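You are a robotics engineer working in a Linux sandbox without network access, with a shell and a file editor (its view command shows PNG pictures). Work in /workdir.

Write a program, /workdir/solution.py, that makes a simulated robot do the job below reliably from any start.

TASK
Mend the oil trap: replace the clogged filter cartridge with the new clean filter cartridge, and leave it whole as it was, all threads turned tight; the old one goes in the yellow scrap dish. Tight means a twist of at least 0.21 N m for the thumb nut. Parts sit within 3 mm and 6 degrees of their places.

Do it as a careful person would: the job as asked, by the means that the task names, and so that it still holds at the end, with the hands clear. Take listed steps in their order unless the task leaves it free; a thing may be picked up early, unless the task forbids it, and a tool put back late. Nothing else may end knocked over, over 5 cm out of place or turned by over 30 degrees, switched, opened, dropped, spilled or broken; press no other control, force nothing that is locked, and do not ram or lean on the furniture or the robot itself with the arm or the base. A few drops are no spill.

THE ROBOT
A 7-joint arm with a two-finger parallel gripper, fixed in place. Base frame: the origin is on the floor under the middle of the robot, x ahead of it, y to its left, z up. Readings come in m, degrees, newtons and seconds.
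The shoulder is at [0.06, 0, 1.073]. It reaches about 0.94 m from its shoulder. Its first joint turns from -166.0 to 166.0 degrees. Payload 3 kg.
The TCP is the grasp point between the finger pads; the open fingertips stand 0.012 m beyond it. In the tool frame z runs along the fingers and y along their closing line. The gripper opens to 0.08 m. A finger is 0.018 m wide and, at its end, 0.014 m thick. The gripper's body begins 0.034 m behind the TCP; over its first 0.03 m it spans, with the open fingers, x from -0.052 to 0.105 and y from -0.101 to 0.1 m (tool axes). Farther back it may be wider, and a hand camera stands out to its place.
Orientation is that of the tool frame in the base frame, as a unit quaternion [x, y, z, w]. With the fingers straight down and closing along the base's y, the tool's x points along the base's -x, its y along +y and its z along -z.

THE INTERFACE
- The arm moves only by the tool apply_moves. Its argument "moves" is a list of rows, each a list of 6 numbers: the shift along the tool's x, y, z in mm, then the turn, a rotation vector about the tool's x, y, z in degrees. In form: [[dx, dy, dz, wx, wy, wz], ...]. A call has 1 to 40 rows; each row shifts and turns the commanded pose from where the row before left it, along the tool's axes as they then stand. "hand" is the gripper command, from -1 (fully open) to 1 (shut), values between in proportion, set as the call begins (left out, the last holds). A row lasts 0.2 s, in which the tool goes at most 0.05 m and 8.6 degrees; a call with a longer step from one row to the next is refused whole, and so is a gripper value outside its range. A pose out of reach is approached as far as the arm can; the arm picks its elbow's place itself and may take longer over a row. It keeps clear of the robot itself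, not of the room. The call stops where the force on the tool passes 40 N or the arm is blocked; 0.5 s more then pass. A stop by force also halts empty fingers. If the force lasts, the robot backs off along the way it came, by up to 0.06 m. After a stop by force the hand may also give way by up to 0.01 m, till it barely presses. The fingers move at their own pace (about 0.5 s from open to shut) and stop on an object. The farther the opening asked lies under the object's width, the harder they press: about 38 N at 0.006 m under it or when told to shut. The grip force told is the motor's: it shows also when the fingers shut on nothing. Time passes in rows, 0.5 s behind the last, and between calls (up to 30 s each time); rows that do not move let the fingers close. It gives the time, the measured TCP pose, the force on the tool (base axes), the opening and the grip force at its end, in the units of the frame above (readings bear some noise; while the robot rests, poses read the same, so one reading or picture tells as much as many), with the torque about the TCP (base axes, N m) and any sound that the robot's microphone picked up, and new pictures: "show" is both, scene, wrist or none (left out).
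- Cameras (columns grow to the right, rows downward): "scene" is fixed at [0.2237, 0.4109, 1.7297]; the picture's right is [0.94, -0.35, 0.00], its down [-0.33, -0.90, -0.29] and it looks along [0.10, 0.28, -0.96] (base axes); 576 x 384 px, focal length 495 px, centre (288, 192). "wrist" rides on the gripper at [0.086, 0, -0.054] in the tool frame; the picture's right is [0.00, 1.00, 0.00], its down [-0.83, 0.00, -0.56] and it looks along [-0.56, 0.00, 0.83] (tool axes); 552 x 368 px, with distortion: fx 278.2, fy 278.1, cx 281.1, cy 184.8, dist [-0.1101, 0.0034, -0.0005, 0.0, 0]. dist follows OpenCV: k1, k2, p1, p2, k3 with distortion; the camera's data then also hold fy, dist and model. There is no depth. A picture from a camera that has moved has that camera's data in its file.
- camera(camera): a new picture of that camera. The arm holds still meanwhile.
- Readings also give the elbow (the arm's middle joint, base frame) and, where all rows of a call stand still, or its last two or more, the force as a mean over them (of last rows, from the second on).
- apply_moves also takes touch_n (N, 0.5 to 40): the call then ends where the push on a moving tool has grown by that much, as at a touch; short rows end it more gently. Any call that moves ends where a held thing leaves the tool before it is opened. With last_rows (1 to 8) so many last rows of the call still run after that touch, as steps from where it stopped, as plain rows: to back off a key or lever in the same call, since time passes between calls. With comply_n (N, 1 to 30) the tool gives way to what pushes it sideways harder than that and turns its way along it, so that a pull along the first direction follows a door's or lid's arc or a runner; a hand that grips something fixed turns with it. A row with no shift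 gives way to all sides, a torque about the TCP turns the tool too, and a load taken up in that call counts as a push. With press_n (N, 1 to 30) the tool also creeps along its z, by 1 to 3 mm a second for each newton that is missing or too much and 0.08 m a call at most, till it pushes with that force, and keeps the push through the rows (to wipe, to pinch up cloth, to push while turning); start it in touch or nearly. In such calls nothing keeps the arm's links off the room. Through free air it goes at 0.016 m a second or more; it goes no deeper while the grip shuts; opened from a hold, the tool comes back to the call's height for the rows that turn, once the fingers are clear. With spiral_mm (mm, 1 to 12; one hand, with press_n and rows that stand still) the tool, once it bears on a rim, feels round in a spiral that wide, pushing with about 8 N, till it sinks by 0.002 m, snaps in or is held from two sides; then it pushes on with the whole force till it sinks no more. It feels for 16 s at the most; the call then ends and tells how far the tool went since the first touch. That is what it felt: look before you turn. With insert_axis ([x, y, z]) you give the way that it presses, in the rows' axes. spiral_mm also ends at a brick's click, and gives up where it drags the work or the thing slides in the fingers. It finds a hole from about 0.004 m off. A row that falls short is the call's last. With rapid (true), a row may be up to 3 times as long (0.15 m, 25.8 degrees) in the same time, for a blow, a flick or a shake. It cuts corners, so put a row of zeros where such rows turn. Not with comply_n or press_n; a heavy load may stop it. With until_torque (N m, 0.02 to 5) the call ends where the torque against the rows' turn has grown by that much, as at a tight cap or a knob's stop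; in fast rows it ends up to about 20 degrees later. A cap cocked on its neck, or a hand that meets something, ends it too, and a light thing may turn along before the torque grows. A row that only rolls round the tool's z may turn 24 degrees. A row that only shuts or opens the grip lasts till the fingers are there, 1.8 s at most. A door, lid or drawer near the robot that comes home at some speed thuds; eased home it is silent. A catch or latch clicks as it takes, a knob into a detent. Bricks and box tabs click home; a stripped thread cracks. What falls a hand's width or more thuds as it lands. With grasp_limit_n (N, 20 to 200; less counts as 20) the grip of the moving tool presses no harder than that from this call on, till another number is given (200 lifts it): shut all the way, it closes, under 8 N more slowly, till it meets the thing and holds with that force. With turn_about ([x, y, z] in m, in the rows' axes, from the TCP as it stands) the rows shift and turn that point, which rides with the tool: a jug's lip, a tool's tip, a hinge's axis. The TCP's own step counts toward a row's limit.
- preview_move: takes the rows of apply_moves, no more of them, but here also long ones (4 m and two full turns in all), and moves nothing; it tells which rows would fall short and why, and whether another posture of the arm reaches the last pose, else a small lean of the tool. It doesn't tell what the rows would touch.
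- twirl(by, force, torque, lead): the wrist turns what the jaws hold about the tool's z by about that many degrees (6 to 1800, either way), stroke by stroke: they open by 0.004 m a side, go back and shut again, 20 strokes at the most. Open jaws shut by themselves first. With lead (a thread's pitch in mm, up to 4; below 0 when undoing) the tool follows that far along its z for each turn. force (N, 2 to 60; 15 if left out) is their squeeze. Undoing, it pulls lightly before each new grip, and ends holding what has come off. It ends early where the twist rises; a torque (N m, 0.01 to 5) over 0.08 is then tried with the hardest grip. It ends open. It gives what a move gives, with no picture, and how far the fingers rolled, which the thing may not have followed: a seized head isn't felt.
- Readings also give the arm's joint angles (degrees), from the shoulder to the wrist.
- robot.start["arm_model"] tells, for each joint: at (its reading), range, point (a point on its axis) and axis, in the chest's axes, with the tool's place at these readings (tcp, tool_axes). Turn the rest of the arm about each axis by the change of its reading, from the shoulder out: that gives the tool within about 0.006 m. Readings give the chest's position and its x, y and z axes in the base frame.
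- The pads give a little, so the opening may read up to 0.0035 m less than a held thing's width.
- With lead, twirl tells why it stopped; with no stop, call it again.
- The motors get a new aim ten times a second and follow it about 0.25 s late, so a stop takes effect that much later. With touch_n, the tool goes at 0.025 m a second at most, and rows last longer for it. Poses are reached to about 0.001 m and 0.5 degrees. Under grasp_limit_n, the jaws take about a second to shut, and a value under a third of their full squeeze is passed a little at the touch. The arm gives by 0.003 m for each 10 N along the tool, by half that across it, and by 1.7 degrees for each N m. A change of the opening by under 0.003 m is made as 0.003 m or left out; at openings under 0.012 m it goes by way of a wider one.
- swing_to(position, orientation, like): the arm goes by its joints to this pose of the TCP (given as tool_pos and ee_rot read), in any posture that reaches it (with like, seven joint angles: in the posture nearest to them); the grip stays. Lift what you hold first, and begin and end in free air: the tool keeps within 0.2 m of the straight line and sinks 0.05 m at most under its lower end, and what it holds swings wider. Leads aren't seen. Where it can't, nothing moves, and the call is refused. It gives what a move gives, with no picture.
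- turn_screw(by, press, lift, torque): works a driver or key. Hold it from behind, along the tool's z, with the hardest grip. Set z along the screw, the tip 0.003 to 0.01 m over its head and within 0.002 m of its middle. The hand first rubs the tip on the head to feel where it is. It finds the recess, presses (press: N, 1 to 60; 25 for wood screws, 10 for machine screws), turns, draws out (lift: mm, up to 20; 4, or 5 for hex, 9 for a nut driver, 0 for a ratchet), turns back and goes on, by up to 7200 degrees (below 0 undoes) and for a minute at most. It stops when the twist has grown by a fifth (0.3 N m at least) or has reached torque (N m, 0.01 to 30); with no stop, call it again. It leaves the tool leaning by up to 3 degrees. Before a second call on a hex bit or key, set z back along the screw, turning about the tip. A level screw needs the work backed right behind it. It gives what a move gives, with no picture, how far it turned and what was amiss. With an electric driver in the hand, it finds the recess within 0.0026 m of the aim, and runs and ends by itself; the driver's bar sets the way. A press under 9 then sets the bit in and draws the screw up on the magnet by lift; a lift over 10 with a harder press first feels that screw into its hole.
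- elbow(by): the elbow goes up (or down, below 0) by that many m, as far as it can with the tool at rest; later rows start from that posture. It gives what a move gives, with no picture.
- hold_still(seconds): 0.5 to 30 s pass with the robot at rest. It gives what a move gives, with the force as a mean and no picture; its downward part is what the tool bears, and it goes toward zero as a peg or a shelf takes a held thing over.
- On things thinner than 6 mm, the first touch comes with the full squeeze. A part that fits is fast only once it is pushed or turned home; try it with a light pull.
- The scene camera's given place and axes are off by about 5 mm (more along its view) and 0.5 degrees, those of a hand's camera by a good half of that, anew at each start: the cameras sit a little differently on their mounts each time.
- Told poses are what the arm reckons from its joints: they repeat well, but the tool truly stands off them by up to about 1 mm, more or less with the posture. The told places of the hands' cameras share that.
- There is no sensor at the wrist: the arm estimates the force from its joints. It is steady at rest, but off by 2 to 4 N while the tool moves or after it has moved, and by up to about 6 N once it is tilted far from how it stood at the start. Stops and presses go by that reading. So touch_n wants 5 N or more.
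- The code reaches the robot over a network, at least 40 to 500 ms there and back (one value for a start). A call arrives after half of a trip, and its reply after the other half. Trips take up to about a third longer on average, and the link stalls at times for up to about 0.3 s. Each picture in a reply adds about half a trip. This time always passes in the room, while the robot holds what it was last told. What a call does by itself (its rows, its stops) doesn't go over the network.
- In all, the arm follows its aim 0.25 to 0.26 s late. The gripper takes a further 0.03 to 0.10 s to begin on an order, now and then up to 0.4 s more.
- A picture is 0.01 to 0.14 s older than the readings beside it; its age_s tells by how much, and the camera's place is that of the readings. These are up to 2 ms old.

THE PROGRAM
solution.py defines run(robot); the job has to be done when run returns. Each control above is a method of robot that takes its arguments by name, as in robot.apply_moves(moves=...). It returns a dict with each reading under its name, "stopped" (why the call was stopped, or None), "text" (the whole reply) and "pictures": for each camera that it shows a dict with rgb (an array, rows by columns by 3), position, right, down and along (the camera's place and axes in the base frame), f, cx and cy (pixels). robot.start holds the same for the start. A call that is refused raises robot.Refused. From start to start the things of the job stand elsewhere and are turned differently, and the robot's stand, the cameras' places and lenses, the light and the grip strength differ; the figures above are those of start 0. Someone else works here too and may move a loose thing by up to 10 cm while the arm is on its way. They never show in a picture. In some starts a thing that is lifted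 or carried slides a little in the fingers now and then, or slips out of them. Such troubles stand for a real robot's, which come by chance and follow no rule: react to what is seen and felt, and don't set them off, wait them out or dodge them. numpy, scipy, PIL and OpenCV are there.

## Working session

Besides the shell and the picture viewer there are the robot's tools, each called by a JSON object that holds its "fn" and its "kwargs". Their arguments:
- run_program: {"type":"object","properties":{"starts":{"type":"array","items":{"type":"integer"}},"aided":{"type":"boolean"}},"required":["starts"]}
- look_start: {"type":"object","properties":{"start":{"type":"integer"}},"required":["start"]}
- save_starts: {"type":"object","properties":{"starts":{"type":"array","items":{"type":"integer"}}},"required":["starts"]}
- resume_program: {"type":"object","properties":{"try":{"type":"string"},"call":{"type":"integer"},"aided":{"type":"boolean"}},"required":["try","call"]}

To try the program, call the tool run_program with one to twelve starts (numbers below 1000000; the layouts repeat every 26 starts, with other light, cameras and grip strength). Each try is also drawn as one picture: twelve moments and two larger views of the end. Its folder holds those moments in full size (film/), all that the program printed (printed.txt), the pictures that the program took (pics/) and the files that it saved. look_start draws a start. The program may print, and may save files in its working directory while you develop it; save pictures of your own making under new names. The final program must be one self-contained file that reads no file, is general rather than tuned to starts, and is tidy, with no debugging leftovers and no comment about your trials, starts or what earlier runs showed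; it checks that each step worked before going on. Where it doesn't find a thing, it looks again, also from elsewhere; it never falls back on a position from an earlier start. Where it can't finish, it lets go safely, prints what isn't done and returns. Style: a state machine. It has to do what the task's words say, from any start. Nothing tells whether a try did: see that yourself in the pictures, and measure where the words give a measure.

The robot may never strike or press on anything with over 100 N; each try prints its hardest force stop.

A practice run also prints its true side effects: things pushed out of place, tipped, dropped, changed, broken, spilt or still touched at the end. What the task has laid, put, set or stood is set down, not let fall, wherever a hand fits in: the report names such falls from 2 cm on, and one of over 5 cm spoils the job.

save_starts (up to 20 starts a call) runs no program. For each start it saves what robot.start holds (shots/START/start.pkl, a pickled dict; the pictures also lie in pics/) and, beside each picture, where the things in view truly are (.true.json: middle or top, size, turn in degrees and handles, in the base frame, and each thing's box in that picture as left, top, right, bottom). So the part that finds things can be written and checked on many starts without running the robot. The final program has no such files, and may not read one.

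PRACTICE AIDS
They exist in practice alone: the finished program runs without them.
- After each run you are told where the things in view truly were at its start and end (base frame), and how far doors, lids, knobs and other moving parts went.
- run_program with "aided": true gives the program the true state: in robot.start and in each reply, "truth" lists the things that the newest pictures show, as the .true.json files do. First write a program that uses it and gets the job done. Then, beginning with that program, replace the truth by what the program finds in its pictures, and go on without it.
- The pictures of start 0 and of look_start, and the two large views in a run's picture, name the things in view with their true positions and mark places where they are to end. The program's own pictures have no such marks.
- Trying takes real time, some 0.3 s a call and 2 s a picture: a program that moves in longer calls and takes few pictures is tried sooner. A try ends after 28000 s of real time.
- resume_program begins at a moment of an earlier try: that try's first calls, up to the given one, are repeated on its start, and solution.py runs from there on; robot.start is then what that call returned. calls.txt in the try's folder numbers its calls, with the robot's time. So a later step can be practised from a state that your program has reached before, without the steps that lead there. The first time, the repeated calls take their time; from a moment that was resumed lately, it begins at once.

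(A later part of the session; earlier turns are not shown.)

```bash
cd /workdir && cat src/g_eyes.py src/d_find.py
```

```text
# ------------------------------------------------------------------ the eyes

SURROUNDINGS = Solid(0, 0, (0.39, 0.21), at=(0, -0.025))  # where things are looked for, in the board's frame
SEARCH_STEP = 2.5  # px between the poses that a search tries
WIDE_STEP = 0.004  # the least distance between them in a wide search
BOARD_BRIGHTNESS = (80, 120)  # grey levels of the board for which the paints are made
SURE, FOUND = 0.85, 0.6  # shares of a shape's crisp support: no need to look further; enough to go by


class Eyes:
    """Finds the things in the cameras' pictures and notes their poses."""

    def __init__(self, robot, arm, bench):
        self.robot, self.arm, self.bench = robot, arm, bench
        self.corrections = {"scene": np.eye(4), "wrist": np.eye(4)}  # of the cameras' told places
        self.gains = {"scene": 1.0, "wrist": 1.0}
        self.depth_doubt = 0.006  # of the hand's camera, until it is calibrated

    def view(self, camera="wrist"):
        view = View(self.robot.camera(camera=camera)["pictures"][camera])
        view.pose = view.pose @ self.corrections[camera]
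        view.gain = self.gains[camera] = self.gain_for(view) or self.gains[camera]
        return view

    def gain_for(self, view):
        """The gain that gives the board its usual brightness; None where too little of it shows."""
        if self.bench.board.pose is None:
            return None
        pixels = view.project(carry(self.bench.board.pose, BOARD.spots))
        if view.covers(pixels).sum() < 16:
            return None
        light = np.percentile(view.sample(pixels[None, view.covers(pixels)])[..., 1], 40) + 1
        return float(np.clip(light, *BOARD_BRIGHTNESS) / light)

    def blockers(self, view, thing):
        """What may stand between a camera and a thing: the other things, and the hand or its fingers."""
        rides = close_by(view.pose, self.arm.pose, 0.15, np.inf)
        hand = Shape(finger_solids(self.arm.width)) if rides else hand_shape(FULL_OPENING)
        return [(hand, self.arm.pose), *self.bench.others(thing)]

    def best(self, view, thing, poses, spread, axes=np.eye(3), wary=False):
        """Support, as a share of a crisp one, and pose of the best fit that begins at one of the poses."""
        fits, shape = [(0.0, None)], self.bench.whole(thing)
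        for pose in poses:
            yaws = not shape.round or lean(pose) > 45
            support, pose = settle(view, shape, pose, np.multiply(spread, (1, 1, 1, 1, 1, yaws)), axes,
                                   self.blockers(view, thing))
            if wary and thing.shape in (CLEAN, CLOGGED, BOWL):
                support *= view.stands_out(shape, inverse(view.pose) @ pose[None])[0]
            fits.append((support, pose))
        support, pose = max(fits, key=lambda pair: pair[0])
        return support / shape.crisp, pose

    def match_board(self, view):
        ray = view.pose[:3, 2]
        centre = view.pose[:3, 3] + ray * (BOARD_TOP - view.pose[2, 3]) / ray[2]
        rough = likeliest(view, BOARD, posed(grid(centre, 0.6, 0.02), yawed(range(0, 180, 6))), 5, 0.07, False)
        poses = [pose for near in rough for pose in likeliest(
            view, BOARD, posed(grid(near[:3, 3], 0.04, 0.004), yawed(range(-10, 11), near[:3, :3])), 1)]
        return self.best(view, self.bench.board, poses, (0.01, 0.01, 0, 0, 0, 3))

    def find_board(self, view):
        fits = []
        for gain in (1.0, 0.6, 1.6):
            view.gain = gain
            fits.append(self.match_board(view))
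        support, pose = max(fits, key=lambda pair: pair[0])
        if support < FOUND:
            return False
        self.bench.board.put(pose if pose[:3, 1] @ (pose[:3, 3] - SHOULDER) > 0 else pose @ upright(0, 0, 0, 180))
        view.gain = self.gain_for(view) or 1.0
        self.bench.mat_views.append(view)
        return True

    def stances(self, view, thing, centre, step, swing):
        """For each way in which a thing can rest: its attitudes, and how high its middle then is."""
        shape = thing.shape
        if not shape.round:
            turns = np.arange(-swing, swing, np.degrees(step / shape.span))
            return [(yawed(turns, np.eye(3) if thing.pose is None else turn("z", bearing(thing.pose[:3, 0]))),
                     shape.middle[2])]
        stances = [([np.eye(3)], shape.middle[2])]
        if shape in (CLEAN, CLOGGED) or shape is BOWL and (thing.fallen or thing.lying):
            turns = bearing(view.pose[:3, 3] - centre) + np.arange(-90, 90, np.degrees(step / shape.middle[2]))
            stances.append((yawed(turns, LYING), shape.span))
        return stances

    def search(self, view, thing, centre, reach, swing=90):
        """Support and pose of the best match for a thing at rest within reach of a point."""
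        bench, shape, wide = self.bench, self.bench.whole(thing), reach > 0.05
        fine = SEARCH_STEP * length(view.pose[:3, 3] - centre) / view.focal[0]
        step = max(fine, WIDE_STEP * wide)
        points = grid(centre, reach, step)
        points[:, 2] = bench.floor(points, thing)
        points = points[SURROUNDINGS.beside(carry(inverse(bench.board.pose), points)) < 0]
        others = [other for other in bench.things if other.pose is not None and other is not bench.dish
                  and other.holder is not self.arm and not other.is_part_of(thing)]
        hand, tool = self.blockers(view, thing)[0]
        into = inverse(tool)
        points = points[~(hand.hides(carry(into, points + shape.middle), carry(into, view.pose[:3, 3]), 0.005) & wide)]
        for other in others * (thing is not bench.trap):
            middles, eye = (carry(inverse(other.pose), point) for point in (points + shape.middle, view.pose[:3, 3]))
            points = points[(other.shape.distance(middles) > 0.005) & ~(other.shape.hides(middles, eye) & wide)]
        doubt = self.depth_doubt * (fine < 0.003)
        points = np.vstack([points + UP * height for height in np.unique(np.arange(-2, 3) * doubt * (not wide))])
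        coarse = view.shrunk(fine / step)
        poses = [self.same_way(thing, pose) for attitudes, height in self.stances(view, thing, centre, step, swing)
                 for pose in likeliest(coarse, shape, posed(points + UP * height, attitudes) @ frame(-shape.middle),
                                       *((12, shape.span / 4) if wide else (4,)))
                 if all(gap(shape, pose, other.shape, other.pose) > -0.004 for other in others)]
        return self.best(view, thing, poses, (0.005, 0.005, doubt, 0, 0, 5), wary=wide)

    def spot(self, view, thing, centre=None, reach=0.13, least=FOUND):
        """Looks for a thing where it was and, unless it is plainly there, round about; gives the support, or 0."""
        fits = [(0.0, None)]
        if thing.pose is not None:
            starts = [frame(shift) @ thing.pose for shift in grid(0, 0.003 * thing.shape.glass, 0.002)]
            fits.append(self.best(view, thing, starts, (0.003, 0.003, self.depth_doubt, 0, 0, 2)))
            if fits[-1][0] < SURE or self.depth_doubt:
                fits.append(self.search(view, thing, thing.middle, 0.02, 8))
        if max(support for support, _ in fits) < (FOUND if thing.shape.glass else SURE):
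            fits.append(self.search(view, thing, thing.middle if centre is None else centre, reach))
        support, pose = max(fits, key=lambda pair: pair[0])
        if support < least:
            return 0.0
        thing.put(pose)
        return support

    def same_way(self, thing, pose):
        """A lying thing's top is the end that it was, or the end that points away from where it has toppled."""
        if lean(pose) < 45:
            return pose
        origin = next(place for place in (thing.fallen_at, thing.pose, self.bench.board.pose) if place is not None)
        top = origin[:3, 2] if lean(origin) > 45 else carry(pose, thing.shape.middle) - origin[:3, 3]
        return pose if pose[:3, 2] @ top > 0 else pose @ frame(2 * thing.shape.middle, turn("x", 180))

    def see_held(self, view, thing):
        """Notes how a thing sits in the fingers, where it may have slid or swung."""
        tool, spread = self.arm.pose, (0.0015, 0.0005, 0.0015, 0.3, 1.0, 0.3)
        if thing.shape.glass:
            return True
        support, pose = self.best(view, thing, [thing.pose], spread, tool[:3, :3])
        shifts = np.array(list(product(np.arange(-0.012, 0.0121, 0.001), [0], np.arange(-0.006, 0.018, 0.001))))
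        slid = tool @ posed(shifts, [turn("y", angle) for angle in range(-40, 41, 2)]) @ thing.local
        slid_support, slid_pose = self.best(view, thing, likeliest(view, thing.shape, slid, 3), spread, tool[:3, :3])
        if slid_support > support + 0.08:
            support, pose = slid_support, slid_pose
        if support >= FOUND:
            thing.put(pose, self.arm)
        return support >= FOUND

    def see_seated(self, view, part):
        """Whether a part shows where it is thought to sit on the trap."""
        support, pose = self.best(view, part, [part.pose], (0.001, 0.001, 0.001, 0, 0, 1))
        return support >= FOUND and close_by(pose, part.pose, 0.003)

    def see_fallen_in(self, view, part):
        """Whether a fallen part shows on its seat or caught a little above it; notes where."""
        trap = self.bench.trap
        seat = trap.pose @ part.seat
        starts = [raised(seat, height) for height in np.arange(0, 0.02, 0.0035)]
        support, pose = self.best(view, part, starts, (0.002, 0.002, 0.002, 0, 0, 1))
        if support < FOUND or length((pose - seat)[:2, 3]) > 0.006:
            return False
        part.put(pose, trap)
        return True

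    def gauge(self, looks, nut):
        """Where a nut is on its stud, from views on different sides of it; None if it does not show."""
        def placed(view):
            return lambda x: inverse(view.pose) @ frame(x) @ nut.pose

        sightings = [Sighting(view, NUT, placed(view), [(shape, inverse(view.pose) @ pose) for shape, pose in blockers])
                     for view, blockers in looks]
        fits = []
        for start in 0.0025 * np.vstack([np.zeros(3), np.eye(3), -np.eye(3)]):
            shift = fit(sightings, [0.003] * 3, (6, 4, 2, 2), start)
            fits.append((np.mean([sighting.support(shift) for sighting in sightings]), shift))
        support, shift = max(fits, key=lambda pair: pair[0])
        return frame(shift) @ nut.pose if support >= FOUND * NUT.crisp else None

    def calibrate(self, looks):
        """Finds how the hand's camera really sits, from views of the trap and where each of them puts it."""
        trap = self.bench.trap
        slopes = np.vstack([np.hstack([-view.pose[:3, :3], np.eye(3)[:, :2]]) for view, _ in looks])
        rough = np.linalg.lstsq(slopes, np.concatenate([pose[:3, 3] - UP * BOARD_TOP for _, pose in looks]), None)[0]
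        start = upright(*rough[3:], BOARD_TOP, bearing(trap.pose[:3, 0]))

        def block(x):
            return start @ upright(x[6], x[7], 0, x[8])

        def placed(view):
            return lambda x: inverse(view.pose @ nudge(x[:6])) @ block(x)

        sightings = [Sighting(view, self.bench.whole(trap), placed(view)) for view, _ in looks]
        x = fit(sightings, [0.005] * 3 + [0.3] * 3 + [0.003, 0.003, 2], (8, 6, 4, 3, 2, 2), np.r_[rough[:3], [0] * 6])
        if min(sighting.support(x) for sighting in sightings) < FOUND * BASE.crisp:
            return False
        self.corrections["wrist"] = self.corrections["wrist"] @ nudge(x[:6])
        self.depth_doubt = 0.0
        trap.put(block(x))
        for view, _ in looks:
            view.pose = view.pose @ nudge(x[:6])
            self.bench.mat_views.append(view)
        return True

    def align_scene(self, shift):
        """Moves the scene camera, and what it has found, by its error."""
        view = self.bench.mat_views[0]
        self.corrections["scene"] = self.corrections["scene"] @ frame(view.pose[:3, :3].T @ shift)
        view.pose = frame(shift) @ view.pose
        for thing in (self.bench.board, self.bench.dish, self.bench.clean):
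            if thing.pose is not None:
                thing.put(frame(shift) @ thing.pose)


def spun(poses, degrees):
    """The poses, each turned about its own z by its angle."""
    turns = np.tile(np.eye(4), (len(poses), 1, 1))
    turns[:, :3, :3] = Rotation.from_rotvec(np.outer(degrees, UP), degrees=True).as_matrix()
    return poses @ turns


def grid(centre, reach, step):
    """Points on a level disc."""
    line = step * np.arange(-(reach // step), reach // step + 1)
    shifts = np.stack(np.meshgrid(line, line, 0), -1).reshape(-1, 3)
    return centre + shifts[length(shifts) <= reach]


def posed(points, attitudes):
    """Poses at each of the points in each of the attitudes."""
    poses = np.tile(np.eye(4), (len(points), len(attitudes), 1, 1))
    poses[:, :, :3, :3], poses[:, :, :3, 3] = attitudes, points[:, None]
    return poses.reshape(-1, 4, 4)


def yawed(angles, axes=np.eye(3)):
    return [turn("z", angle) @ axes for angle in angles]


def likeliest(view, shape, poses, count=5, spacing=0.005, outlined=True):
    """Those of the poses at which the picture looks most like the shape, no two of them close together."""
    seen = inverse(view.pose) @ poses
    shown = view.covers(view.pixels(carry_all(seen, shape.middle[None])[:, 0]), 0)
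    poses, seen = poses[shown], seen[shown]
    if not len(poses):
        return []
    eyes = -np.einsum("nji,nj->ni", seen[:, :3, :3], seen[:, :3, 3])
    eye = np.median(eyes, 0)
    if shape.round:
        seen = spun(seen, bearing(eyes.T))
        eye = np.array([np.median(length(eyes[:, :2])), 0, eye[2]])
    score = np.ones(len(poses))
    if shape.paint:
        pixels = view.pixels(carry_all(seen, shape.spots))
        score = view.sample(pixels, view.painted(shape.paint)).sum(1) \
            / np.maximum(view.covers(pixels, 0).sum(1), 0.8 * len(shape.spots))
    if shape.glass:
        score = score * view.stands_out(shape, seen)
    if outlined:
        kept = np.argsort(-score)[:max(1, np.sum(score > 0.6 * score.max()))]
        points, ways = (part[::max(1, len(part) // 70)] for part in shape.edges(eye))
        poses, score = poses[kept], score[kept] * np.concatenate([
            view.likeness(carry_all(some, points), carry_all(some, ways) - some[:, None, :3, 3])
            for some in np.array_split(seen[kept], len(kept) // 5000 + 1)])
    found = []
    while len(found) < count and score.max() > 0:
        found.append(poses[score.argmax()])
        score[length(poses[:, :3, 3] - found[-1][:3, 3]) < spacing] = 0
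    return found


def settle(view, shape, pose, spread, axes=np.eye(3), blockers=(), reaches=(5, 3, 2)):
    """Support and pose of a shape's best fit near a pose; it may shift along and turn about the axes by spread."""
    pivot = frame(carry(pose, shape.middle), axes)
    into, rest = inverse(view.pose), inverse(pivot) @ pose
    sighting = Sighting(view, shape, lambda x: into @ pivot @ nudge(x) @ rest,
                        [(other, into @ place) for other, place in blockers])
    x = fit([sighting], np.maximum(spread, 1e-7), reaches)
    return sighting.support(x), pivot @ nudge(x) @ rest
```

```bash
cd /workdir && cat src/c_view.py; cat src/b_parts.py
```

```text
# -------------------------------------------------------------------- seeing

EDGE_CONTRAST = 6.0  # grey levels across 2 px at which an edge counts half


def grain_of(rgb):
    """The direction of the edges at each pixel, as a doubled angle of length up to 1."""
    dx, dy = (cv2.Sobel(rgb, cv2.CV_32F, *order, scale=0.25) for order in ((1, 0), (0, 1)))
    xx, yy, xy = (dx * dx).sum(2), (dy * dy).sum(2), (dx * dy).sum(2)
    return cv2.GaussianBlur(np.dstack([xx - yy, 2 * xy]) / (xx + yy + 2 * EDGE_CONTRAST ** 2)[..., None], (0, 0), 1.2)


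class View:
    """A picture with its camera's place and lens."""

    def __init__(self, picture):
        self.rgb = cv2.GaussianBlur(picture["rgb"].astype(np.float32), (0, 0), 0.7)
        self.grain = grain_of(self.rgb)
        axes = Rotation.from_matrix(np.column_stack([picture[key] for key in ("right", "down", "along")]))
        self.pose = frame(picture["position"], axes.as_matrix())
        self.focal = np.array([picture["f"], picture.get("fy", picture["f"])])
        self.centre = np.array([picture["cx"], picture["cy"]])
        self.dist = np.array(picture.get("dist", np.zeros(5)))
        self.gain = 1.0  # makes up for a picture that is too dark or too bright

    def shrunk(self, scale):
        """The same view with fewer pixels."""
        if scale > 0.95:
            return self
        small = copy(self)
        small.rgb = cv2.resize(self.rgb, None, fx=scale, fy=scale, interpolation=cv2.INTER_AREA)
        small.focal, small.centre = self.focal * scale, (self.centre + 0.5) * scale - 0.5
        small.grain = grain_of(small.rgb)
        return small

    def pixels(self, points):
        """Where points given in the camera's own frame show; far outside if they cannot."""
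        depth = np.maximum(points[..., 2], 1e-4)
        x, y = points[..., 0] / depth, points[..., 1] / depth
        k1, k2, p1, p2, k3 = self.dist
        r2 = x * x + y * y
        gain = np.where(r2 < 2.4, 1 + r2 * (k1 + r2 * (k2 + r2 * k3)), 9.0)
        bent = (x * gain + 2 * p1 * x * y + p2 * (r2 + 2 * x * x), y * gain + p1 * (r2 + 2 * y * y) + 2 * p2 * x * y)
        return np.stack(bent, -1) * self.focal + self.centre

    def project(self, points):
        return self.pixels(carry(inverse(self.pose), points))

    def covers(self, pixels, margin=2):
        rows, columns = self.rgb.shape[:2]
        return ((pixels >= margin) & (pixels <= (columns - 1 - margin, rows - 1 - margin))).all(-1)

    def sample(self, pixels, image=None):
        """The picture (or an image like it) at a table of pixels; 0 outside."""
        where = np.clip(pixels, -9, 9999).astype(np.float32)
        blocks = [cv2.remap(self.rgb if image is None else image, where[first:first + 30000], None, cv2.INTER_LINEAR)
                  for first in range(0, len(where), 30000)]
        return np.concatenate(blocks)

    def painted(self, paint):
        """How well each pixel's colour goes with a paint, from 0 to 1."""
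        return paint(*tones(self.rgb * self.gain)).astype(np.float32)

    def likeness(self, points, ways):
        """How well the picture shows each row of a table of edge pieces (in the camera's frame), up to 1."""
        pixels = self.pixels(points)
        dx, dy = np.moveaxis(self.pixels(points + 1e-4 * ways) - pixels, -1, 0)
        grain, size = self.sample(pixels, self.grain), np.hypot(dx, dy) + 1e-9
        shown = np.maximum((size * self.covers(pixels, 0)).sum(1), 0.6 * np.median(size, 1) * size.shape[1])
        return ((grain[..., 0] * (dy * dy - dx * dx) - grain[..., 1] * 2 * dx * dy) / size).sum(1) / shown

    def stands_out(self, shape, seen):
        """For poses in the camera's frame: how far the shape's colour differs from the ground round it as it should.
        Glass tints the board greener and the mat bluer."""
        inner = np.median(self.sample(self.pixels(carry_all(seen, shape.spots))), 1)[:, None]
        circle = ring(1.1 * np.hypot(shape.span, shape.middle[2]), 0, 0.012)[0]
        outer = self.sample(self.pixels(carry_all(seen, shape.middle[None]) + circle))
        if shape.glass:
            (_, blue, green), (_, ground_blue, ground_green) = tones(inner), tones(outer)
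            greener = ramp(green - ground_green, 0.008, 0.022) * ramp(green - ground_green, 0.12, 0.08)
            bluer = ramp(blue - ground_blue, 0.1, 0.2) * ramp(np.minimum(green, ground_green), 0.08, 0.12)
            return ramp(np.maximum(greener, bluer).mean(1), 0.1, 0.55)
        ratio = np.log((outer + 6) / (inner + 6))
        shade = ratio.mean(-1, keepdims=True)
        return ramp(length(ratio - shade) + 0.25 * np.abs(shade[..., 0]), 0.06, 0.12).mean(1) ** 2


class Sighting:
    """One thing in one picture; placed(x) is its pose in the camera's frame for the unknowns x."""

    def __init__(self, view, shape, placed, blockers=()):
        self.view, self.shape, self.placed, self.blockers = view, shape, placed, blockers

    def outline(self, x):
        """The edge points in plain view, with their pixels and the normals there."""
        pose = self.placed(x)
        points, ways = self.shape.edges(inverse(pose)[:3, 3])
        pixels = self.view.pixels(carry(pose, points))
        along = self.view.pixels(carry(pose, points + 1e-4 * ways)) - pixels
        keep = self.view.covers(pixels, 4)
        for shape, place in self.blockers:
            into = inverse(place)
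            keep &= ~shape.hides(carry(into @ pose, points), into[:3, 3], 0.0008)
        normals = along[:, ::-1] * (1, -1) / (length(along)[:, None] + 1e-9)
        self.share = keep.mean()
        return points[keep], ways[keep], pixels[keep], normals[keep]

    def contrast(self, pixels, normals, offsets):
        """How fast the colour changes across the outline, at these offsets (px) from it."""
        across = np.r_[offsets[0] - 1, offsets[0] - 0.5, offsets, offsets[-1] + 0.5, offsets[-1] + 1]
        line = pixels[:, None] + across[:, None] * normals[:, None]
        sideways = (normals[:, ::-1] * (1, -1))[:, None]
        colours = sum(self.view.sample(line + shift * sideways) for shift in (-1.5, 0, 1.5)) / 3
        return length(colours[:, 4:] - colours[:, :-4])

    def measure(self, x, reach):
        """Pairs the outline with the likeliest picture edge within reach (px)."""
        self.points, self.ways, pixels, self.normals = self.outline(x)
        self.found, self.trust = pixels, np.zeros(len(pixels))
        if not len(pixels):
            return
        offsets = np.arange(-reach - 0.5, reach + 0.6, 0.5)
        change = self.contrast(pixels, self.normals, offsets)
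        before, here, after = change[:, :-2], change[:, 1:-1], change[:, 2:]
        merit = (here >= before) * (here > after) * here ** 2 / (here ** 2 + EDGE_CONTRAST ** 2)
        best = np.arange(len(pixels)), np.argmax(merit * np.exp(-(offsets[1:-1] / reach) ** 2), 1)
        bend = np.minimum(before[best] - 2 * here[best] + after[best], -1e-6)
        offset = offsets[1:-1][best[1]] + np.clip(0.25 * (before[best] - after[best]) / bend, -0.25, 0.25)
        self.found, self.trust = pixels + offset[:, None] * self.normals, merit[best]

    def misfit(self, x):
        return ((self.view.pixels(carry(self.placed(x), self.points)) - self.found) * self.normals).sum(1)

    def support(self, x):
        """How well the picture bears out the visible outline, up to 1."""
        if self.share < 0.25:
            return 0.0
        pose = self.placed(x)
        return float(self.view.likeness(carry(pose, self.points)[None], self.ways[None] @ pose[:3, :3].T)[0])


def fit(sightings, spread, reaches=(6, 4, 2, 2), start=None):
    """The unknowns that lay the outlines on the picture edges; spread is how far each may be from 0."""
    spread = np.array(spread, float)
    x = np.zeros(len(spread)) if start is None else np.array(start, float)

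    def misfits(at):
        return np.concatenate([sighting.misfit(at) for sighting in sightings])

    for reach in reaches:
        for sighting in sightings:
            sighting.measure(x, reach)
        trust = np.concatenate([sighting.trust for sighting in sightings])
        misfit = misfits(x)
        slopes = np.column_stack([(misfits(x + step) - misfit) * 100 for step in np.diag(spread / 100)])
        change = np.zeros(len(x))
        for _ in range(8):
            weight = trust / (1 + ((misfit + slopes @ change) / (0.4 * reach)) ** 2) ** 2
            change = -np.linalg.solve(slopes.T @ (slopes * weight[:, None]) + np.eye(len(x)),
                                      slopes.T @ (weight * misfit) + x / spread)
        x = x + change * spread
    return x


# ----------------------------------------------------------------- the things
# Each thing's frame stands in the middle of its foot; lengths are in metres.

def ramp(value, low, high):
    return np.clip((value - low) / (high - low), 0, 1)


def tones(rgb):
    """Brightness, blueness and greenness of colours."""
    red, green, blue = np.moveaxis(np.log(rgb + 6.0), -1, 0)
    return rgb[..., 1], blue - red, green - (red + blue) / 2


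def slate(light, blue, green):
    return ramp(blue, -0.12, -0.02) * ramp(blue, 0.75, 0.6) * ramp(light, 165, 145) * ramp(light, 40, 55) \
        * ramp(np.abs(green), 0.12, 0.08)


def cobalt(light, blue, green):
    return ramp(blue, 0.1, 0.55) * ramp(light, 35, 50)


def yellow(light, blue, green):
    return ramp(green, 0.13, 0.22) * ramp(blue, -0.3, -0.5)


def pale(light, blue, green):
    return ramp(light, 85, 130) * ramp(blue, -0.5, -0.35) * ramp(np.abs(green), 0.12, 0.07)


def charcoal(light, blue, green):
    return ramp(light, 150, 120) * ramp(blue, 0.2, 0.05) * ramp(blue, -0.55, -0.4) * ramp(np.abs(green), 0.14, 0.08)


def ashen(light, blue, green):
    return ramp(light, 15, 30) * ramp(blue, 0.2, 0.08) * ramp(blue, -0.6, -0.45) * ramp(np.abs(green), 0.13, 0.08)


def smoky(light, blue, green):
    return ramp(blue, -0.45, -0.3) * ramp(light, 200, 170) * ramp(light, 30, 45) * ramp(green, -0.08, 0.03)


def brown(light, blue, green):
    return ramp(blue, -0.1, -0.3) * ramp(green, 0.2, 0.13)


def mint(light, blue, green):
    return ramp(green, 0.06, 0.1) * ramp(blue, -0.55, -0.45)


def ring(radius, z, spacing=0.002, at=(0, 0)):
    return Solid(z, z, radius=radius, at=at).rim(z, spacing)


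def patch(half_x, half_y, z, count=(4, 3)):
    return [(x, y, z) for x in np.linspace(-half_x, half_x, count[0]) for y in np.linspace(-half_y, half_y, count[1])]


BOARD_TOP = 0.728
BOARD_THICKNESS = 0.008
STUD_SPACING = 0.056
STUD_TOP = 0.117
BLOCK_TOP = 0.0344
RECESS_FLOOR = 0.027
BAR_SEAT = 0.093
NUT_SEAT = 0.105
THREAD_LENGTH = 0.007
THREAD_PITCH = 0.00125
DISH_FLOOR = 0.004
FINGERTIP = 0.012


def board_shape():
    slab = Solid(-BOARD_THICKNESS, 0, (0.25, 0.155))
    return Shape([slab], [slab.rim(0, 0.01)], spots=patch(0.235, 0.14, 0, (9, 6)), paint=slate)


def fixtures_shape():
    """The board's peg and the leaflet that leans behind it; the board's y points away from the robot."""
    peg = Solid(0, 0.006, radius=0.012, at=(0.162, -0.07))
    leaflet = [Solid(0, top, (0.25, 0.01), at=(0, y)) for y, top in ((0.2, 0.04), (0.225, 0.11), (0.255, 0.26))]
    return Shape([peg, *leaflet])


def base_shape():
    block = Solid(0, BLOCK_TOP, (0.078, 0.046))
    barbs = Solid(0.01, 0.026, (0.101, 0.007))
    studs = [Solid(BLOCK_TOP, STUD_TOP, radius=0.004, at=(side * STUD_SPACING, 0)) for side in (-1, 1)]
    lines = [block.rim(BLOCK_TOP, 0.003), block.rim(0, 0.006), ring(0.0305, BLOCK_TOP, 0.004)]
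    return Shape([block, barbs, *studs], lines, spots=patch(0.06, 0.037, BLOCK_TOP, (4, 2)), paint=pale, crisp=0.75)


def bar_shape():
    bar = Solid(0, 0.012, (0.071, 0.013))
    holes = [ring(0.0058, 0.012, 0.0015, (side * STUD_SPACING, 0)) for side in (-1, 1)]
    return Shape([bar], [bar.rim(0.012, 0.002), bar.rim(0, 0.003), *holes], spots=patch(0.035, 0.007, 0.012, (5, 2)),
                 paint=cobalt)


def nut_shape():
    head, hub = Solid(0.005, 0.015, radius=0.0141), Solid(0, 0.005, radius=0.008)
    return Shape([head, hub], [head.rim(0.015, 0.0015), head.rim(0.005, 0.002), ring(0.0045, 0.015, 0.001)], [head],
                 ring(0.009, 0.015, 0.008)[0], charcoal, crisp=0.58)


def cartridge_shape(paint):
    caps = [Solid(0, 0.0033, radius=0.0189), Solid(0.0467, 0.05, radius=0.0189)]
    pleats = Solid(0.0033, 0.0467, radius=0.0183)
    lines = [ring(0.0189, z) for z in (0, 0.0467, 0.05)] + [ring(0.0073, z) for z in (0, 0.05)]
    spots = np.vstack([ring(0.011, z, 0.02)[0] for z in (0.012, 0.03, 0.046)])
    return Shape([*caps, pleats], lines, [pleats], spots, paint, crisp=0.6)


def bowl_shape():
    wall, crown = Solid(0, 0.0615, radius=0.029), Solid(0.0615, 0.066, radius=0.0255)
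    lines = [wall.rim(0, 0.002), wall.rim(wall.top, 0.002), crown.rim(crown.top, 0.002)]
    spots = np.vstack([ring(0.018, z, 0.02)[0] for z in (0.015, 0.035, 0.055)])
    return Shape([wall, crown], lines, [wall], spots, smoky, glass=True, crisp=0.36)


def dish_shape():
    tray = Solid(0, 0.024, (0.032, 0.047), 0.018)
    return Shape([tray], [tray.rim(0.024, 0.004)], spots=patch(0.025, 0.04, 0.016), paint=yellow)


def finger_solids(opening):
    """Each finger steps outward from its pad toward the gripper's body."""
    steps = ((-0.005, FINGERTIP, 0, 0.0137), (-0.012, -0.005, 0.009, 0.0195), (-0.019, -0.012, 0.012, 0.024),
             (-0.034, -0.019, 0.004, 0.027))
    return [Solid(foot, top, (0.009, (far - near) / 2), at=(0, side * (opening + near + far) / 2))
            for side in (-1, 1) for foot, top, near, far in steps]


@cache
def hand_shape(opening):
    body = Solid(-0.11, -0.035, (0.018, 0.09), 0.01)
    plug = Solid(-0.11, -0.05, (0.012, 0.017), at=(-0.04, 0))
    camera = Solid(-0.11, -0.05, (0.038, 0.016), at=(0.067, 0))
    wrist = Solid(-0.25, -0.11, radius=0.06)
    return Shape([*finger_solids(opening), body, plug, camera, wrist])


BOARD, BASE, BAR, NUT, BOWL, DISH = board_shape(), base_shape(), bar_shape(), nut_shape(), bowl_shape(), dish_shape()
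CLEAN, CLOGGED, FIXTURES = cartridge_shape(ashen), cartridge_shape(brown), fixtures_shape()
```

```bash
cd /workdir && cat dev/r.py dev/t.py | head -80; ls runs/048_start301/pics | tail -8
```

```text
"offline replay: J,v = at('020_start3', 18)"
import sys,os,subprocess; sys.path.insert(0,'/workdir/dev')
import pickle,glob,json,time,numpy as np,cv2
src=''.join(open(f).read() for f in sorted(glob.glob('/workdir/src/*.py')))+open('/workdir/dev/hooks.py').read()
exec(compile(src,'prog','exec'),globals())
print=_print
np.set_printoptions(precision=2,suppress=True,linewidth=200)
class FakeRobot:
    start=dict(tool_pos=[0,0,1],ee_rot=[0,1,0,0],width=0.08); start['joint angles']=[0]*7
    class Refused(Exception): pass
def at(run,n):
    d=f'/workdir/runs/{run}'; s=pickle.load(open(f'{d}/v_{n:03d}.pkl','rb')); J=Dev.job=Job(FakeRobot()); restore(J,s,d); Dev.truth=s['truth']
    vs=views(run); f=sorted(glob.glob(f'{d}/pics/*.json'),key=lambda f:int(os.path.basename(f).split('_')[0]))[vs.index(n)-len(vs)]
    P=json.load(open(f)); P['rgb']=cv2.imread(f[:-4]+'png')[:,:,::-1]
    v=View(P); v.raw=P['rgb']; v.told=v.pose.copy(); v.pose=v.pose@J.eyes.corrections[s['camera']]; v.truth=s['truth']
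    return J,v
def views(run): return sorted(int(os.path.basename(f)[2:-4]) for f in glob.glob(f'/workdir/runs/{run}/v_*.pkl'))
def true_pose(thing):
    ts=[t for t in Dev.truth if t['name']==TRUE[thing.name]]
    if not ts: return None
    t=min(ts,key=lambda t:length(thing.middle-t.get('centre',t.get('top'))))
    return upright(*(np.array(t['centre'])-thing.shape.middle),t['yaw'])
def draw(sightings,x,scale=3,im=None):
    v=sightings[0].view
    if im is None: im=cv2.resize(v.raw[:,:,::-1].copy(),None,fx=scale,fy=scale,interpolation=cv2.INTER_CUBIC)
    for s in sightings:
        m=s.misfit(x); px=s.view.pixels(carry(s.placed(x),s.points))
        for p,e,t in zip(px,m,s.trust):
            cv2.circle(im,tuple(int(round(c*16)) for c in (p+0.5)*scale-0.5),16,(0,255,0) if abs(e)<0.7 and t>0.4 else (0,255,255) if abs(e)<1.5 and t>0.2 else (0,0,255),-1,cv2.LINE_AA,4)
    return im
def overlay(v,shape,pose,bl=(),scale=3,im=None):
    I=inverse(v.pose); s=Sighting(v,shape,lambda x:I@pose,[(a,I@b) for a,b in bl]); s.measure(0,2)
    return draw([s],0,scale,im=im)
def cut(im,v,p,r=70,scale=3):
    c=np.clip(v.project(np.array(p)),r,[v.rgb.shape[1]-r,v.rgb.shape[0]-r]).astype(int)
    return im[(c[1]-r)*scale:(c[1]+r)*scale,(c[0]-r)*scale:(c[0]+r)*scale]
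def sheet(ims,cols,out='/tmp/a.png'):
    H=max(i.shape[0] for i in ims);W=max(i.shape[1] for i in ims)
    ims=[np.pad(i,((0,H-i.shape[0]),(0,W-i.shape[1]),(0,0))) for i in ims]
    while len(ims)%cols: ims.append(ims[0]*0)
    cv2.imwrite(out,np.vstack([np.hstack(ims[i:i+cols]) for i in range(0,len(ims),cols)]))
def raw(run):
    f=open(f'/workdir/runs/{run}/raw.pk','rb'); out=[]
    while True:
        try: out.append(pickle.load(f))
        except EOFError: return out
import sys,pickle,glob,time,json; sys.path.insert(0,'/workdir')
import numpy as np
np.set_printoptions(precision=4,suppress=True,linewidth=170)
def build():
    src=''.join(open(f).read() for f in sorted(glob.glob('/workdir/src/*.py')))
    open('/workdir/core.py','w').write(src)
build()
from core import *
def load(name):
    P=pickle.load(open(f'/workdir/runs/{name}.pkl','rb')); v=View(P); v.tool=frame(P['tool_pos'],P['R']); v.width=P['width']; v.truth=P['truth']; v.raw=P['rgb']; v.told=v.pose.copy(); v.name=name
    return v
def truth(v,name): return [t for t in v.truth if t['name']==name]
def draw(sightings,x,scale=3,crop=None,im=None):
    v=sightings[0].view
    if im is None: im=cv2.resize(v.raw[:,:,::-1].copy(),None,fx=scale,fy=scale,interpolation=cv2.INTER_CUBIC)
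    for s in sightings:
        m=s.misfit(x); px=s.view.pixels(carry(s.placed(x),s.points))
        for p,e,t in zip(px,m,s.trust):
            cv2.circle(im,tuple(int(round(c*16)) for c in (p+0.5)*scale-0.5),20,(0,255,0) if abs(e)<0.7 and t>0.4 else (0,255,255) if abs(e)<1.5 and t>0.2 else (0,0,255),-1,cv2.LINE_AA,4)
    if crop: im=im[int(crop[1]*scale):int(crop[3]*scale),int(crop[0]*scale):int(crop[2]*scale)]
    return im
def sheet(ims,cols,out='/tmp/a.png'):
    H=max(i.shape[0] for i in ims);W=max(i.shape[1] for i in ims)
    ims=[np.pad(i,((0,H-i.shape[0]),(0,W-i.shape[1]),(0,0))) for i in ims]
    while len(ims)%cols: ims.append(ims[0]*0)
    cv2.imwrite(out,np.vstack([np.hstack(ims[i:i+cols]) for i in range(0,len(ims),cols)]))
def back(v,px,pose,axis,val):
    "pixel -> point on plane coordinate[axis]=val, in the frame in which the camera has `pose`"
    K=np.array([[v.focal[0],0,v.centre[0]],[0,v.focal[1],v.centre[1]],[0,0,1]])
    u=cv2.undistortPointsIter(np.array(px,float).reshape(-1,1,2),K,v.dist,None,None,(3,50,1e-9)).reshape(-1,2)
    d=np.c_[u,np.ones(len(u))]@pose[:3,:3].T; o=pose[:3,3]
    return o+d*((val-o[axis])/d[:,axis])[:,None]
MT=frame((0.0858,-0.0003,-0.0538),np.array([[0,-0.8269,-0.5623],[1,0,0],[0,-0.5623,0.8269]]))
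def shot(s,cam='scene'):
116_wrist.json
116_wrist.png
128_wrist.json
128_wrist.png
130_wrist.json
130_wrist.png
137_wrist.json
137_wrist.png
```

```bash
cd /workdir && grep -n "PRINT" runs/048_start303/log.txt | head -3; W=170 dev/lg 048_start303 250 340
```

```text
378:[323 760] PRINT Trying to screw on the thumb nuts: the second thumb nut does not stay where it is seen.
458:[396 981] PRINT Trying to screw on the thumb nuts: the second thumb nut does not stay where it is seen.
532:[463 1180] PRINT Trying to screw on the thumb nuts: the second thumb nut does not stay where it is seen.
[250 531] spot oil trap 0.62 [0.62, 0.61, 0.61] err [ 0. 0.4 -0.5] dyaw -0.3
[252 537] spot oil trap 0.00 [0.52, 0.52, 0.52] err [ 0. 0.4 -0.5] dyaw -0.3
[254 543] spot oil trap 0.61 [0.61, 0.61, 0.61] err [-0.5 -0.7 -0.5] dyaw -0.2
[256 550] spot oil trap 0.00 [0.51, 0.51, 0.51] err [-0.5 -0.7 -0.5] dyaw -0.2
[258 555] spot oil trap 0.63 [0.63, 0.63, 0.28] err [ 0.3 -1.5 -0.5] dyaw -0.1
[260 561] spot oil trap 0.62 [0.62, 0.62, 0.62] err [ 0.1 0.4 -0.5] dyaw -0.2
[260 561] seek oil trap err [ 0.1 0.4 -0.5] dyaw -0.2
[260 561] let_go second nut err [ -9. 73.2 112.7] yaw -18.0
[263 570] spot oil trap 0.00 [0.41, 0.41, 0.41] err [ 0.1 0.4 -0.5] dyaw -0.2
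[265 575] spot oil trap 0.00 [0.52, 0.52, 0.52] err [ 0.1 0.4 -0.5] dyaw -0.2
[267 582] spot oil trap 0.64 [0.64, 0.64, 0.64] err [ 0.1 0.2 -0.5] dyaw -0.1
[269 589] spot oil trap 0.00 [0.52, 0.51, 0.52] err [ 0.1 0.2 -0.5] dyaw -0.1
[271 595] spot oil trap 0.63 [0.63, 0.63, 0.63] err [-0.4 -0.4 -0.5] dyaw -0.2
[273 602] spot oil trap 0.00 [0.52, 0.52, 0.52] err [-0.4 -0.4 -0.5] dyaw -0.2
[275 607] spot oil trap 0.66 [0.66, 0.66, 0.33] err [ 0.2 -1.2 -0.5] dyaw -0.0
[277 614] spot oil trap 0.61 [0.61, 0.61, 0.61] err [ 0.2 0.1 -0.5] dyaw -0.3
[277 614] seek oil trap err [ 0.2 0.1 -0.5] dyaw -0.3
[279 622] spot oil trap 0.00 [0.42, 0.42, 0.42] err [ 0.2 0.1 -0.5] dyaw -0.3
[281 626] spot oil trap 0.00 [0.51, 0.51, 0.51] err [ 0.2 0.1 -0.5] dyaw -0.3
[283 633] spot oil trap 0.00 [0.59, 0.59, 0.59] err [ 0.2 0.1 -0.5] dyaw -0.3
[285 642] spot oil trap 0.62 [0.62, 0.62, 0.62] err [-0.3 -0.8 -0.5] dyaw -0.2
[287 648] spot oil trap 0.00 [0.51, 0.51, 0.51] err [-0.3 -0.8 -0.5] dyaw -0.2
[289 653] spot oil trap 0.63 [0.63, 0.63, 0.28] err [ 0.4 -0.9 -0.5] dyaw -0.2
[291 659] spot oil trap 0.62 [0.62, 0.62, 0.62] err [ 0.2 0.2 -0.5] dyaw -0.2
[291 659] seek oil trap err [ 0.2 0.2 -0.5] dyaw -0.2
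[293 667] spot oil trap 0.00 [0.4, 0.4, 0.39] err [ 0.2 0.2 -0.5] dyaw -0.2
[295 671] spot oil trap 0.00 [0.53, 0.53, 0.53] err [ 0.2 0.2 -0.5] dyaw -0.2
[297 678] spot oil trap 0.61 [0.61, 0.61, 0.61] err [-0.3 0.1 -0.5] dyaw -0.1
[299 684] spot oil trap 0.00 [0.51, 0.51, 0.51] err [-0.3 0.1 -0.5] dyaw -0.1
[301 691] spot oil trap 0.62 [0.62, 0.62, 0.62] err [-0.8 -0.7 -0.5] dyaw -0.1
[303 698] spot oil trap 0.00 [0.52, 0.52, 0.52] err [-0.8 -0.7 -0.5] dyaw -0.1
[305 704] spot oil trap 0.65 [0.64, 0.65, 0.3] err [ 0.4 -1.1 -0.5] dyaw -0.1
[307 710] spot oil trap 0.61 [0.61, 0.61, 0.61] err [ 0.3 -0.2 -0.5] dyaw -0.4
[307 710] seek oil trap err [ 0.3 -0.2 -0.5] dyaw -0.4
[309 718] spot oil trap 0.00 [0.42, 0.42, 0.41] err [ 0.3 -0.2 -0.5] dyaw -0.4
[311 722] spot oil trap 0.00 [0.52, 0.52, 0.52] err [ 0.3 -0.2 -0.5] dyaw -0.4
[313 729] spot oil trap 0.63 [0.63, 0.63, 0.63] err [-0. 0.2 -0.5] dyaw -0.2
[315 736] spot oil trap 0.00 [0.5, 0.5, 0.5] err [-0. 0.2 -0.5] dyaw -0.2
[317 742] spot oil trap 0.61 [0.61, 0.61, 0.61] err [-0.3 -0.4 -0.5] dyaw -0.2
[319 748] spot oil trap 0.00 [0.51, 0.51, 0.51] err [-0.3 -0.4 -0.5] dyaw -0.2
[321 753] spot oil trap 0.63 [0.63, 0.63, 0.3] err [ 0.4 -1.2 -0.5] dyaw -0.1
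[323 760] spot oil trap 0.60 [0.6, 0.6, 0.6] err [ 0.1 -0.5 -0.5] dyaw -0.2
[323 760] seek oil trap err [ 0.1 -0.5 -0.5] dyaw -0.2
[323 760] PRINT Trying to screw on the nuts: the second thumb nut does not stay where it is seen.
[323 760] ===== RECOVER
[324 763] ===== FIT_NUTS
[327 770] spot oil trap 0.00 [0.4, 0.42, 0.38] err [ 0.1 -0.5 -0.5] dyaw -0.2
[329 774] spot oil trap 0.00 [0.52, 0.52, 0.52] err [ 0.1 -0.5 -0.5] dyaw -0.2
[331 782] spot oil trap 0.61 [0.61, 0.61, 0.61] err [ 0.3 -0.3 -0.5] dyaw -0.1
[333 788] spot oil trap 0.00 [0.51, 0.51, 0.51] err [ 0.3 -0.3 -0.5] dyaw -0.1
[335 794] spot oil trap 0.61 [0.61, 0.61, 0.61] err [-0.2 -0.6 -0.5] dyaw -0.2
[337 800] spot oil trap 0.00 [0.52, 0.52, 0.52] err [-0.2 -0.6 -0.5] dyaw -0.2
[339 805] spot oil trap 0.63 [0.63, 0.63, 0.29] err [ 0.4 -0.9 -0.5] dyaw 0.0
```

```bash
cd /workdir && W=170 dev/lg 048_start303 205 250 all | cut -c1-170
```

```text
[205 447] spot oil trap 1.18 [1.18] err [-0.2 -0.4 -0.5] dyaw -0.1
[205 447] see_seated bowl True [1.31] err [ 0.8 -0.4 0. ]
[205 447] let_go bowl err [ 0.8 -0.4 0. ]
[205 447] ===== FIT_BAR
[206 449] . apply 1 [0. 0. 0. 0. 0. 0.] {'hand': 0.0, gl: 200} -> [329.6 702.5 880. ] F [-0.6, 2.9, 0.4] w 0.04
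[207 452] . apply 13 [100.2 150.9 0.6 0.3 -0.2 98.9] {} -> [177.3 564.5 879.5] F [-0.1, 2.2, 0.1] w 0.04
[208 453] . apply 1 [-0.1 1.7 -0.5 0. 0.3 -0.1] {} -> [176.1 566.3 880.3] F [-0.2, 1.0, -1.1] w 0.04
[209 453] spot clamp bar 0.98 [0.98] err [1. 0.8 0. ] dyaw 0.0
[210 455] . apply 1 [-1.2 -0.1 -0. -0.2 -0.1 -0.1] {} -> [177.5 567. 880.5] F [-0.7, 1.1, 0.5] w 0.04
[211 462] . apply 29 [ 0.1 0.4 138.8 -0.2 -0.1 -0. ] {'touch_n': 11} -> [176.7 567. 740.7] F [-0.4, 1.4, 0.4] w 0.04
[212 462] spot clamp bar 0.86 [0.86] err [0.2 0.1 0. ] dyaw -0.0
[213 463] . apply 1 [0. 0. 0. 0. 0. 0.] {'hand': 1.0, gl: 200} -> [176.9 566.9 740.6] F [1.0, 0.6, 1.7] w 0.0253
[213 463] clasp clamp bar w 0.0253 err [0.2 0.2 0. ] dyaw -0.0 tool-err [-0.2 -0. -0. ] local [ 1. -0. 12.6]
[214 469] . apply 24 [ -56.2 -146.7 -139.8 0.3 0.2 -138.2] {} -> [329. 701.5 879.2] F [-0.1, 2.9, 0.4] w 0.0253
[215 469] see_held clamp bar True [0.96, 0.96] err [0.6 0.3 0.8] tilt 0.2/0 dyaw -0.3 tool-err [ 0.6 -0.2 -0.8] local [ 1.5 0.3 12.4]
[215 469] spot oil trap 1.16 [1.16] err [-0. 0.2 -0.5] dyaw -0.2
[216 471] . apply 1 [-0.5 -0.9 -0. -0.1 0.1 0.1] {} -> [328.5 702.2 879.6] F [-1.1, 1.5, -2.1] w 0.0253
[217 473] . apply 4 [-0.1 -0.1 12.4 -0. 0.1 0.3] {'touch_n': 11} -> [327.7 702.4 867.2] F [-1.2, 1.9, 2.1] w 0.0253
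[218 473] see_held clamp bar True [0.98, 0.98] err [-0.1 0.3 0.8] tilt 0.3/0 dyaw -0.2 tool-err [-0.1 -0.3 -0.8] local [ 1.2 0.2 12.4]
[218 473] spot oil trap 1.17 [1.17] err [-0. -0. -0.5] dyaw -0.1
[219 475] . apply 1 [ 0.7 0.3 0. -0.1 -0.2 -0.1] {} -> [329. 702.1 867.4] F [1.4, 1.5, 0.5] w 0.0253
[220 478] . apply 15 [-0.1 -0.1 43. -0.1 0.1 -0.1] {'touch_n': 7} -> [329.2 702.6 833.7] F [0.4, 1.7, 1.7] w 0.0253 ["stopped in row 14: the force on the tool changed by 
[220 478] lower clamp bar above 0.3 err [ 0.4 -0.5 0.3] tilt 0.1/0 dyaw -0.2 tool-err [ 0.4 0.6 -0.3] local [ 1.2 0.2 12.4]
[221 479] . apply 1 [0. 0. 0. 0. 0. 0.] {'hand': 0.0, gl: 200} -> [329.2 702.6 833.6] F [0.4, 1.7, 0.8] w 0.0403
[222 481] . apply 5 [ 0.1 0.1 -46.4 0. 0. 0. ] {} -> [328.4 702.3 879.9] F [-1.7, 2.5, 1.8] w 0.0403
[223 481] spot oil trap 1.18 [1.18] err [-0.5 -0. -0.5] dyaw -0.2
[223 481] see_seated clamp bar True [0.95] err [-0.5 -1. 0. ] dyaw -0.2
[223 481] let_go clamp bar err [-0.5 -1. 0. ] dyaw -0.2
[223 481] ===== FIT_NUTS
[224 483] . apply 1 [0. 0. 0. 0. 0. 0.] {'hand': -0.05, gl: 200} -> [328.5 702.2 879.8] F [-0.9, 2.3, 1.2] w 0.0432
[225 486] . apply 9 [ -6.9 187.5 0.2 0.1 -0.2 66.5] {} -> [234.5 527.5 880.3] F [0.3, 1.7, -1.4] w 0.0432
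[226 486] spot second nut 1.15 [1.15] err [ 0.7 -0.1 0.5] yaw -110.0
[227 488] . apply 1 [-0.1 -0.4 0. -0. -0. -0. ] {} -> [234.8 527.4 880.5] F [0.4, 1.5, -1.4] w 0.0432
[228 494] . apply 29 [ -0.4 -0.1 137.8 0. -0.1 0.1] {'touch_n': 11} -> [235.1 527.7 743.6] F [0.8, 1.5, 1.9] w 0.0432
[229 494] spot second nut 0.85 [0.85] err [0.5 0. 0.5] yaw -110.0
[230 496] . apply 1 [0. 0. 0. 0. 0. 0.] {'hand': 1.0, gl: 200} -> [235.1 527.6 743.6] F [0.9, 1.6, 1.8] w 0.0281
[230 496] clasp second nut w 0.0281 err [-0.2 0.1 -0.5] yaw -110.0 tool-err [-0.2 0.1 0.5] local [-0.7 -0. 15.6]
[231 500] . apply 14 [ -99.2 -209.5 -140.8 -0. 0.1 6.4] {} -> [385.8 705.1 884. ] F [-1.0, 1.1, 0.3] w 0.0281
[232 500] see_held second nut True [1.12, 1.17] err [0.4 0.8 0. ] tilt 0.2/0 yaw -116.0 tool-err [-0.6 -0.7 -0. ] local [-0.8 0.1 16.5]
[232 500] spot oil trap 1.11 [1.11] err [ 0. 0.1 -0.5] dyaw -0.1
[233 502] . apply 1 [ 0.6 -0.4 0. 0.1 0.1 0.1] {} -> [385.7 704.7 883.9] F [0.2, 1.4, 0.2] w 0.0281
[234 504] . apply 4 [ 0.3 -0.2 12.1 0.1 0. 0.1] {'touch_n': 11} -> [386.7 703.8 871.7] F [-0.2, 0.9, 0.0] w 0.0281
[235 504] see_held second nut True [1.04, 1.14] err [-0.7 4. -3.3] tilt 3.7/0 yaw -116.0 tool-err [-4. -0.8 3.2] local [-5.9 -0.5 18.4]
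[235 504] spot oil trap 1.11 [1.11] err [ 0.2 0.5 -0.5] dyaw -0.1
[236 506] !! TRUE second nut in hand [ 4.8 0.6 -2.9 3.9] [0.387, 0.701, 0.864] 4 -116.0
[236 506] . apply 1 [ 3.2 0.4 0. -0.1 3.8 0.1] {} -> [387.1 701. 872. ] F [0.0, 1.4, -0.7] w 0.0281
[237 508] . apply 10 [-1.4 0. 21.8 -0. 0.1 0.1] {'touch_n': 7} -> [386.9 700.6 861.6] F [-0.8, 2.0, 1.8] w 0.0281 ["stopped in row 7: the force on the tool changed by as 
[237 508] lower second nut above 2.6 err [-1.3 4.1 -2.7] tilt 0.0/4 yaw -116.0 tool-err [-4.5 -0.3 2.4] local [-5.9 -0.5 18.4]
[238 510] . apply 4 [-0.3 0.2 -0. 0. 0. 0. ] {'press_n': 10, 'insert_axis': [-0.07, 0.0, 1.0]} -> [386.9 701. 861.6] F [-1.9, -2.2, 10.1] w 0.0281
[239 511] . apply 4 [ 1.1 -0.2 0.1 0. 0. 0. ] {'press_n': 10, 'insert_axis': [-0.07, 0.0, 1.0]} -> [387.1 701.2 861.5] F [-1.0, 0.7, 9.1] w 0.0281
[240 513] . apply 2 [0. 0. 0. 0. 0. 0.] {'press_n': 5.0, 'insert_axis': [-0.07, 0.0, 1.0]} -> [387.1 701.2 861.5] F [-1.2, 2.0, 6.0] w 0.0281
[241 514] !! TRUE second nut in hand [ 65.8 21.6 116.1 30.9] [0.391, 0.629, 0.739] 31 -20.0
[241 514] . apply 1 [0. 0. 0. 0. 0. 0.] {'hand': -0.05, gl: 200} -> [387. 701.2 861.5] F [-0.2, 1.4, 1.4] w 0.0421 ['heard: thud']
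[242 516] !! TRUE second nut at rest [ 8.9 -73.4 -112.7 0. ] [0.395, 0.632, 0.735] 0 -18.0
[242 516] . apply 4 [ 1.3 -0. -19.1 0. 0. 0. ] {} -> [387.8 699.5 877.9] F [-2.0, 3.2, 0.7] w 0.0421
[243 517] . apply 1 [-1.6 0.1 -2.8 0. 0. 0. ] {} -> [386.6 701.6 880.8] F [-0.4, -0.1, 0.8] w 0.0421
[244 517] spot oil trap 0.00 [0.53, 0.53, 0.53] err [ 0.2 0.5 -0.5] dyaw -0.1
[245 520] . apply 1 [0. 0. 0. 0. 0. 0.] {'hand': 1.0, gl: 200} -> [386.8 701.6 880.9] F [-0.5, -0.3, 0.8] w 0.0
[246 522] . apply 1 [0. 0. 0. 0. 0. 0.] {'hand': -0.05, gl: 200} -> [386.8 701.6 880.9] F [-0.4, -0.2, 0.7] w 0.0416
[247 524] . apply 6 [ 81.7 91.2 -126.4 -1.5 -4. 41.1] {} -> [ 298.4 618.5 1009.8] F [-1.9, 1.7, 0.3] w 0.0416
[248 524] spot oil trap 0.00 [0.51, 0.51, 0.51] err [ 0.2 0.5 -0.5] dyaw -0.1
[249 531] . apply 14 [ -7.4 -123.3 -0. -0. -0.2 -110. ] {} -> [ 418.9 698.3 1009.7] F [-2.3, -0.3, 1.2] w 0.0416
[250 531] spot oil trap 0.62 [0.62, 0.61, 0.61] err [ 0. 0.4 -0.5] dyaw -0.3
```

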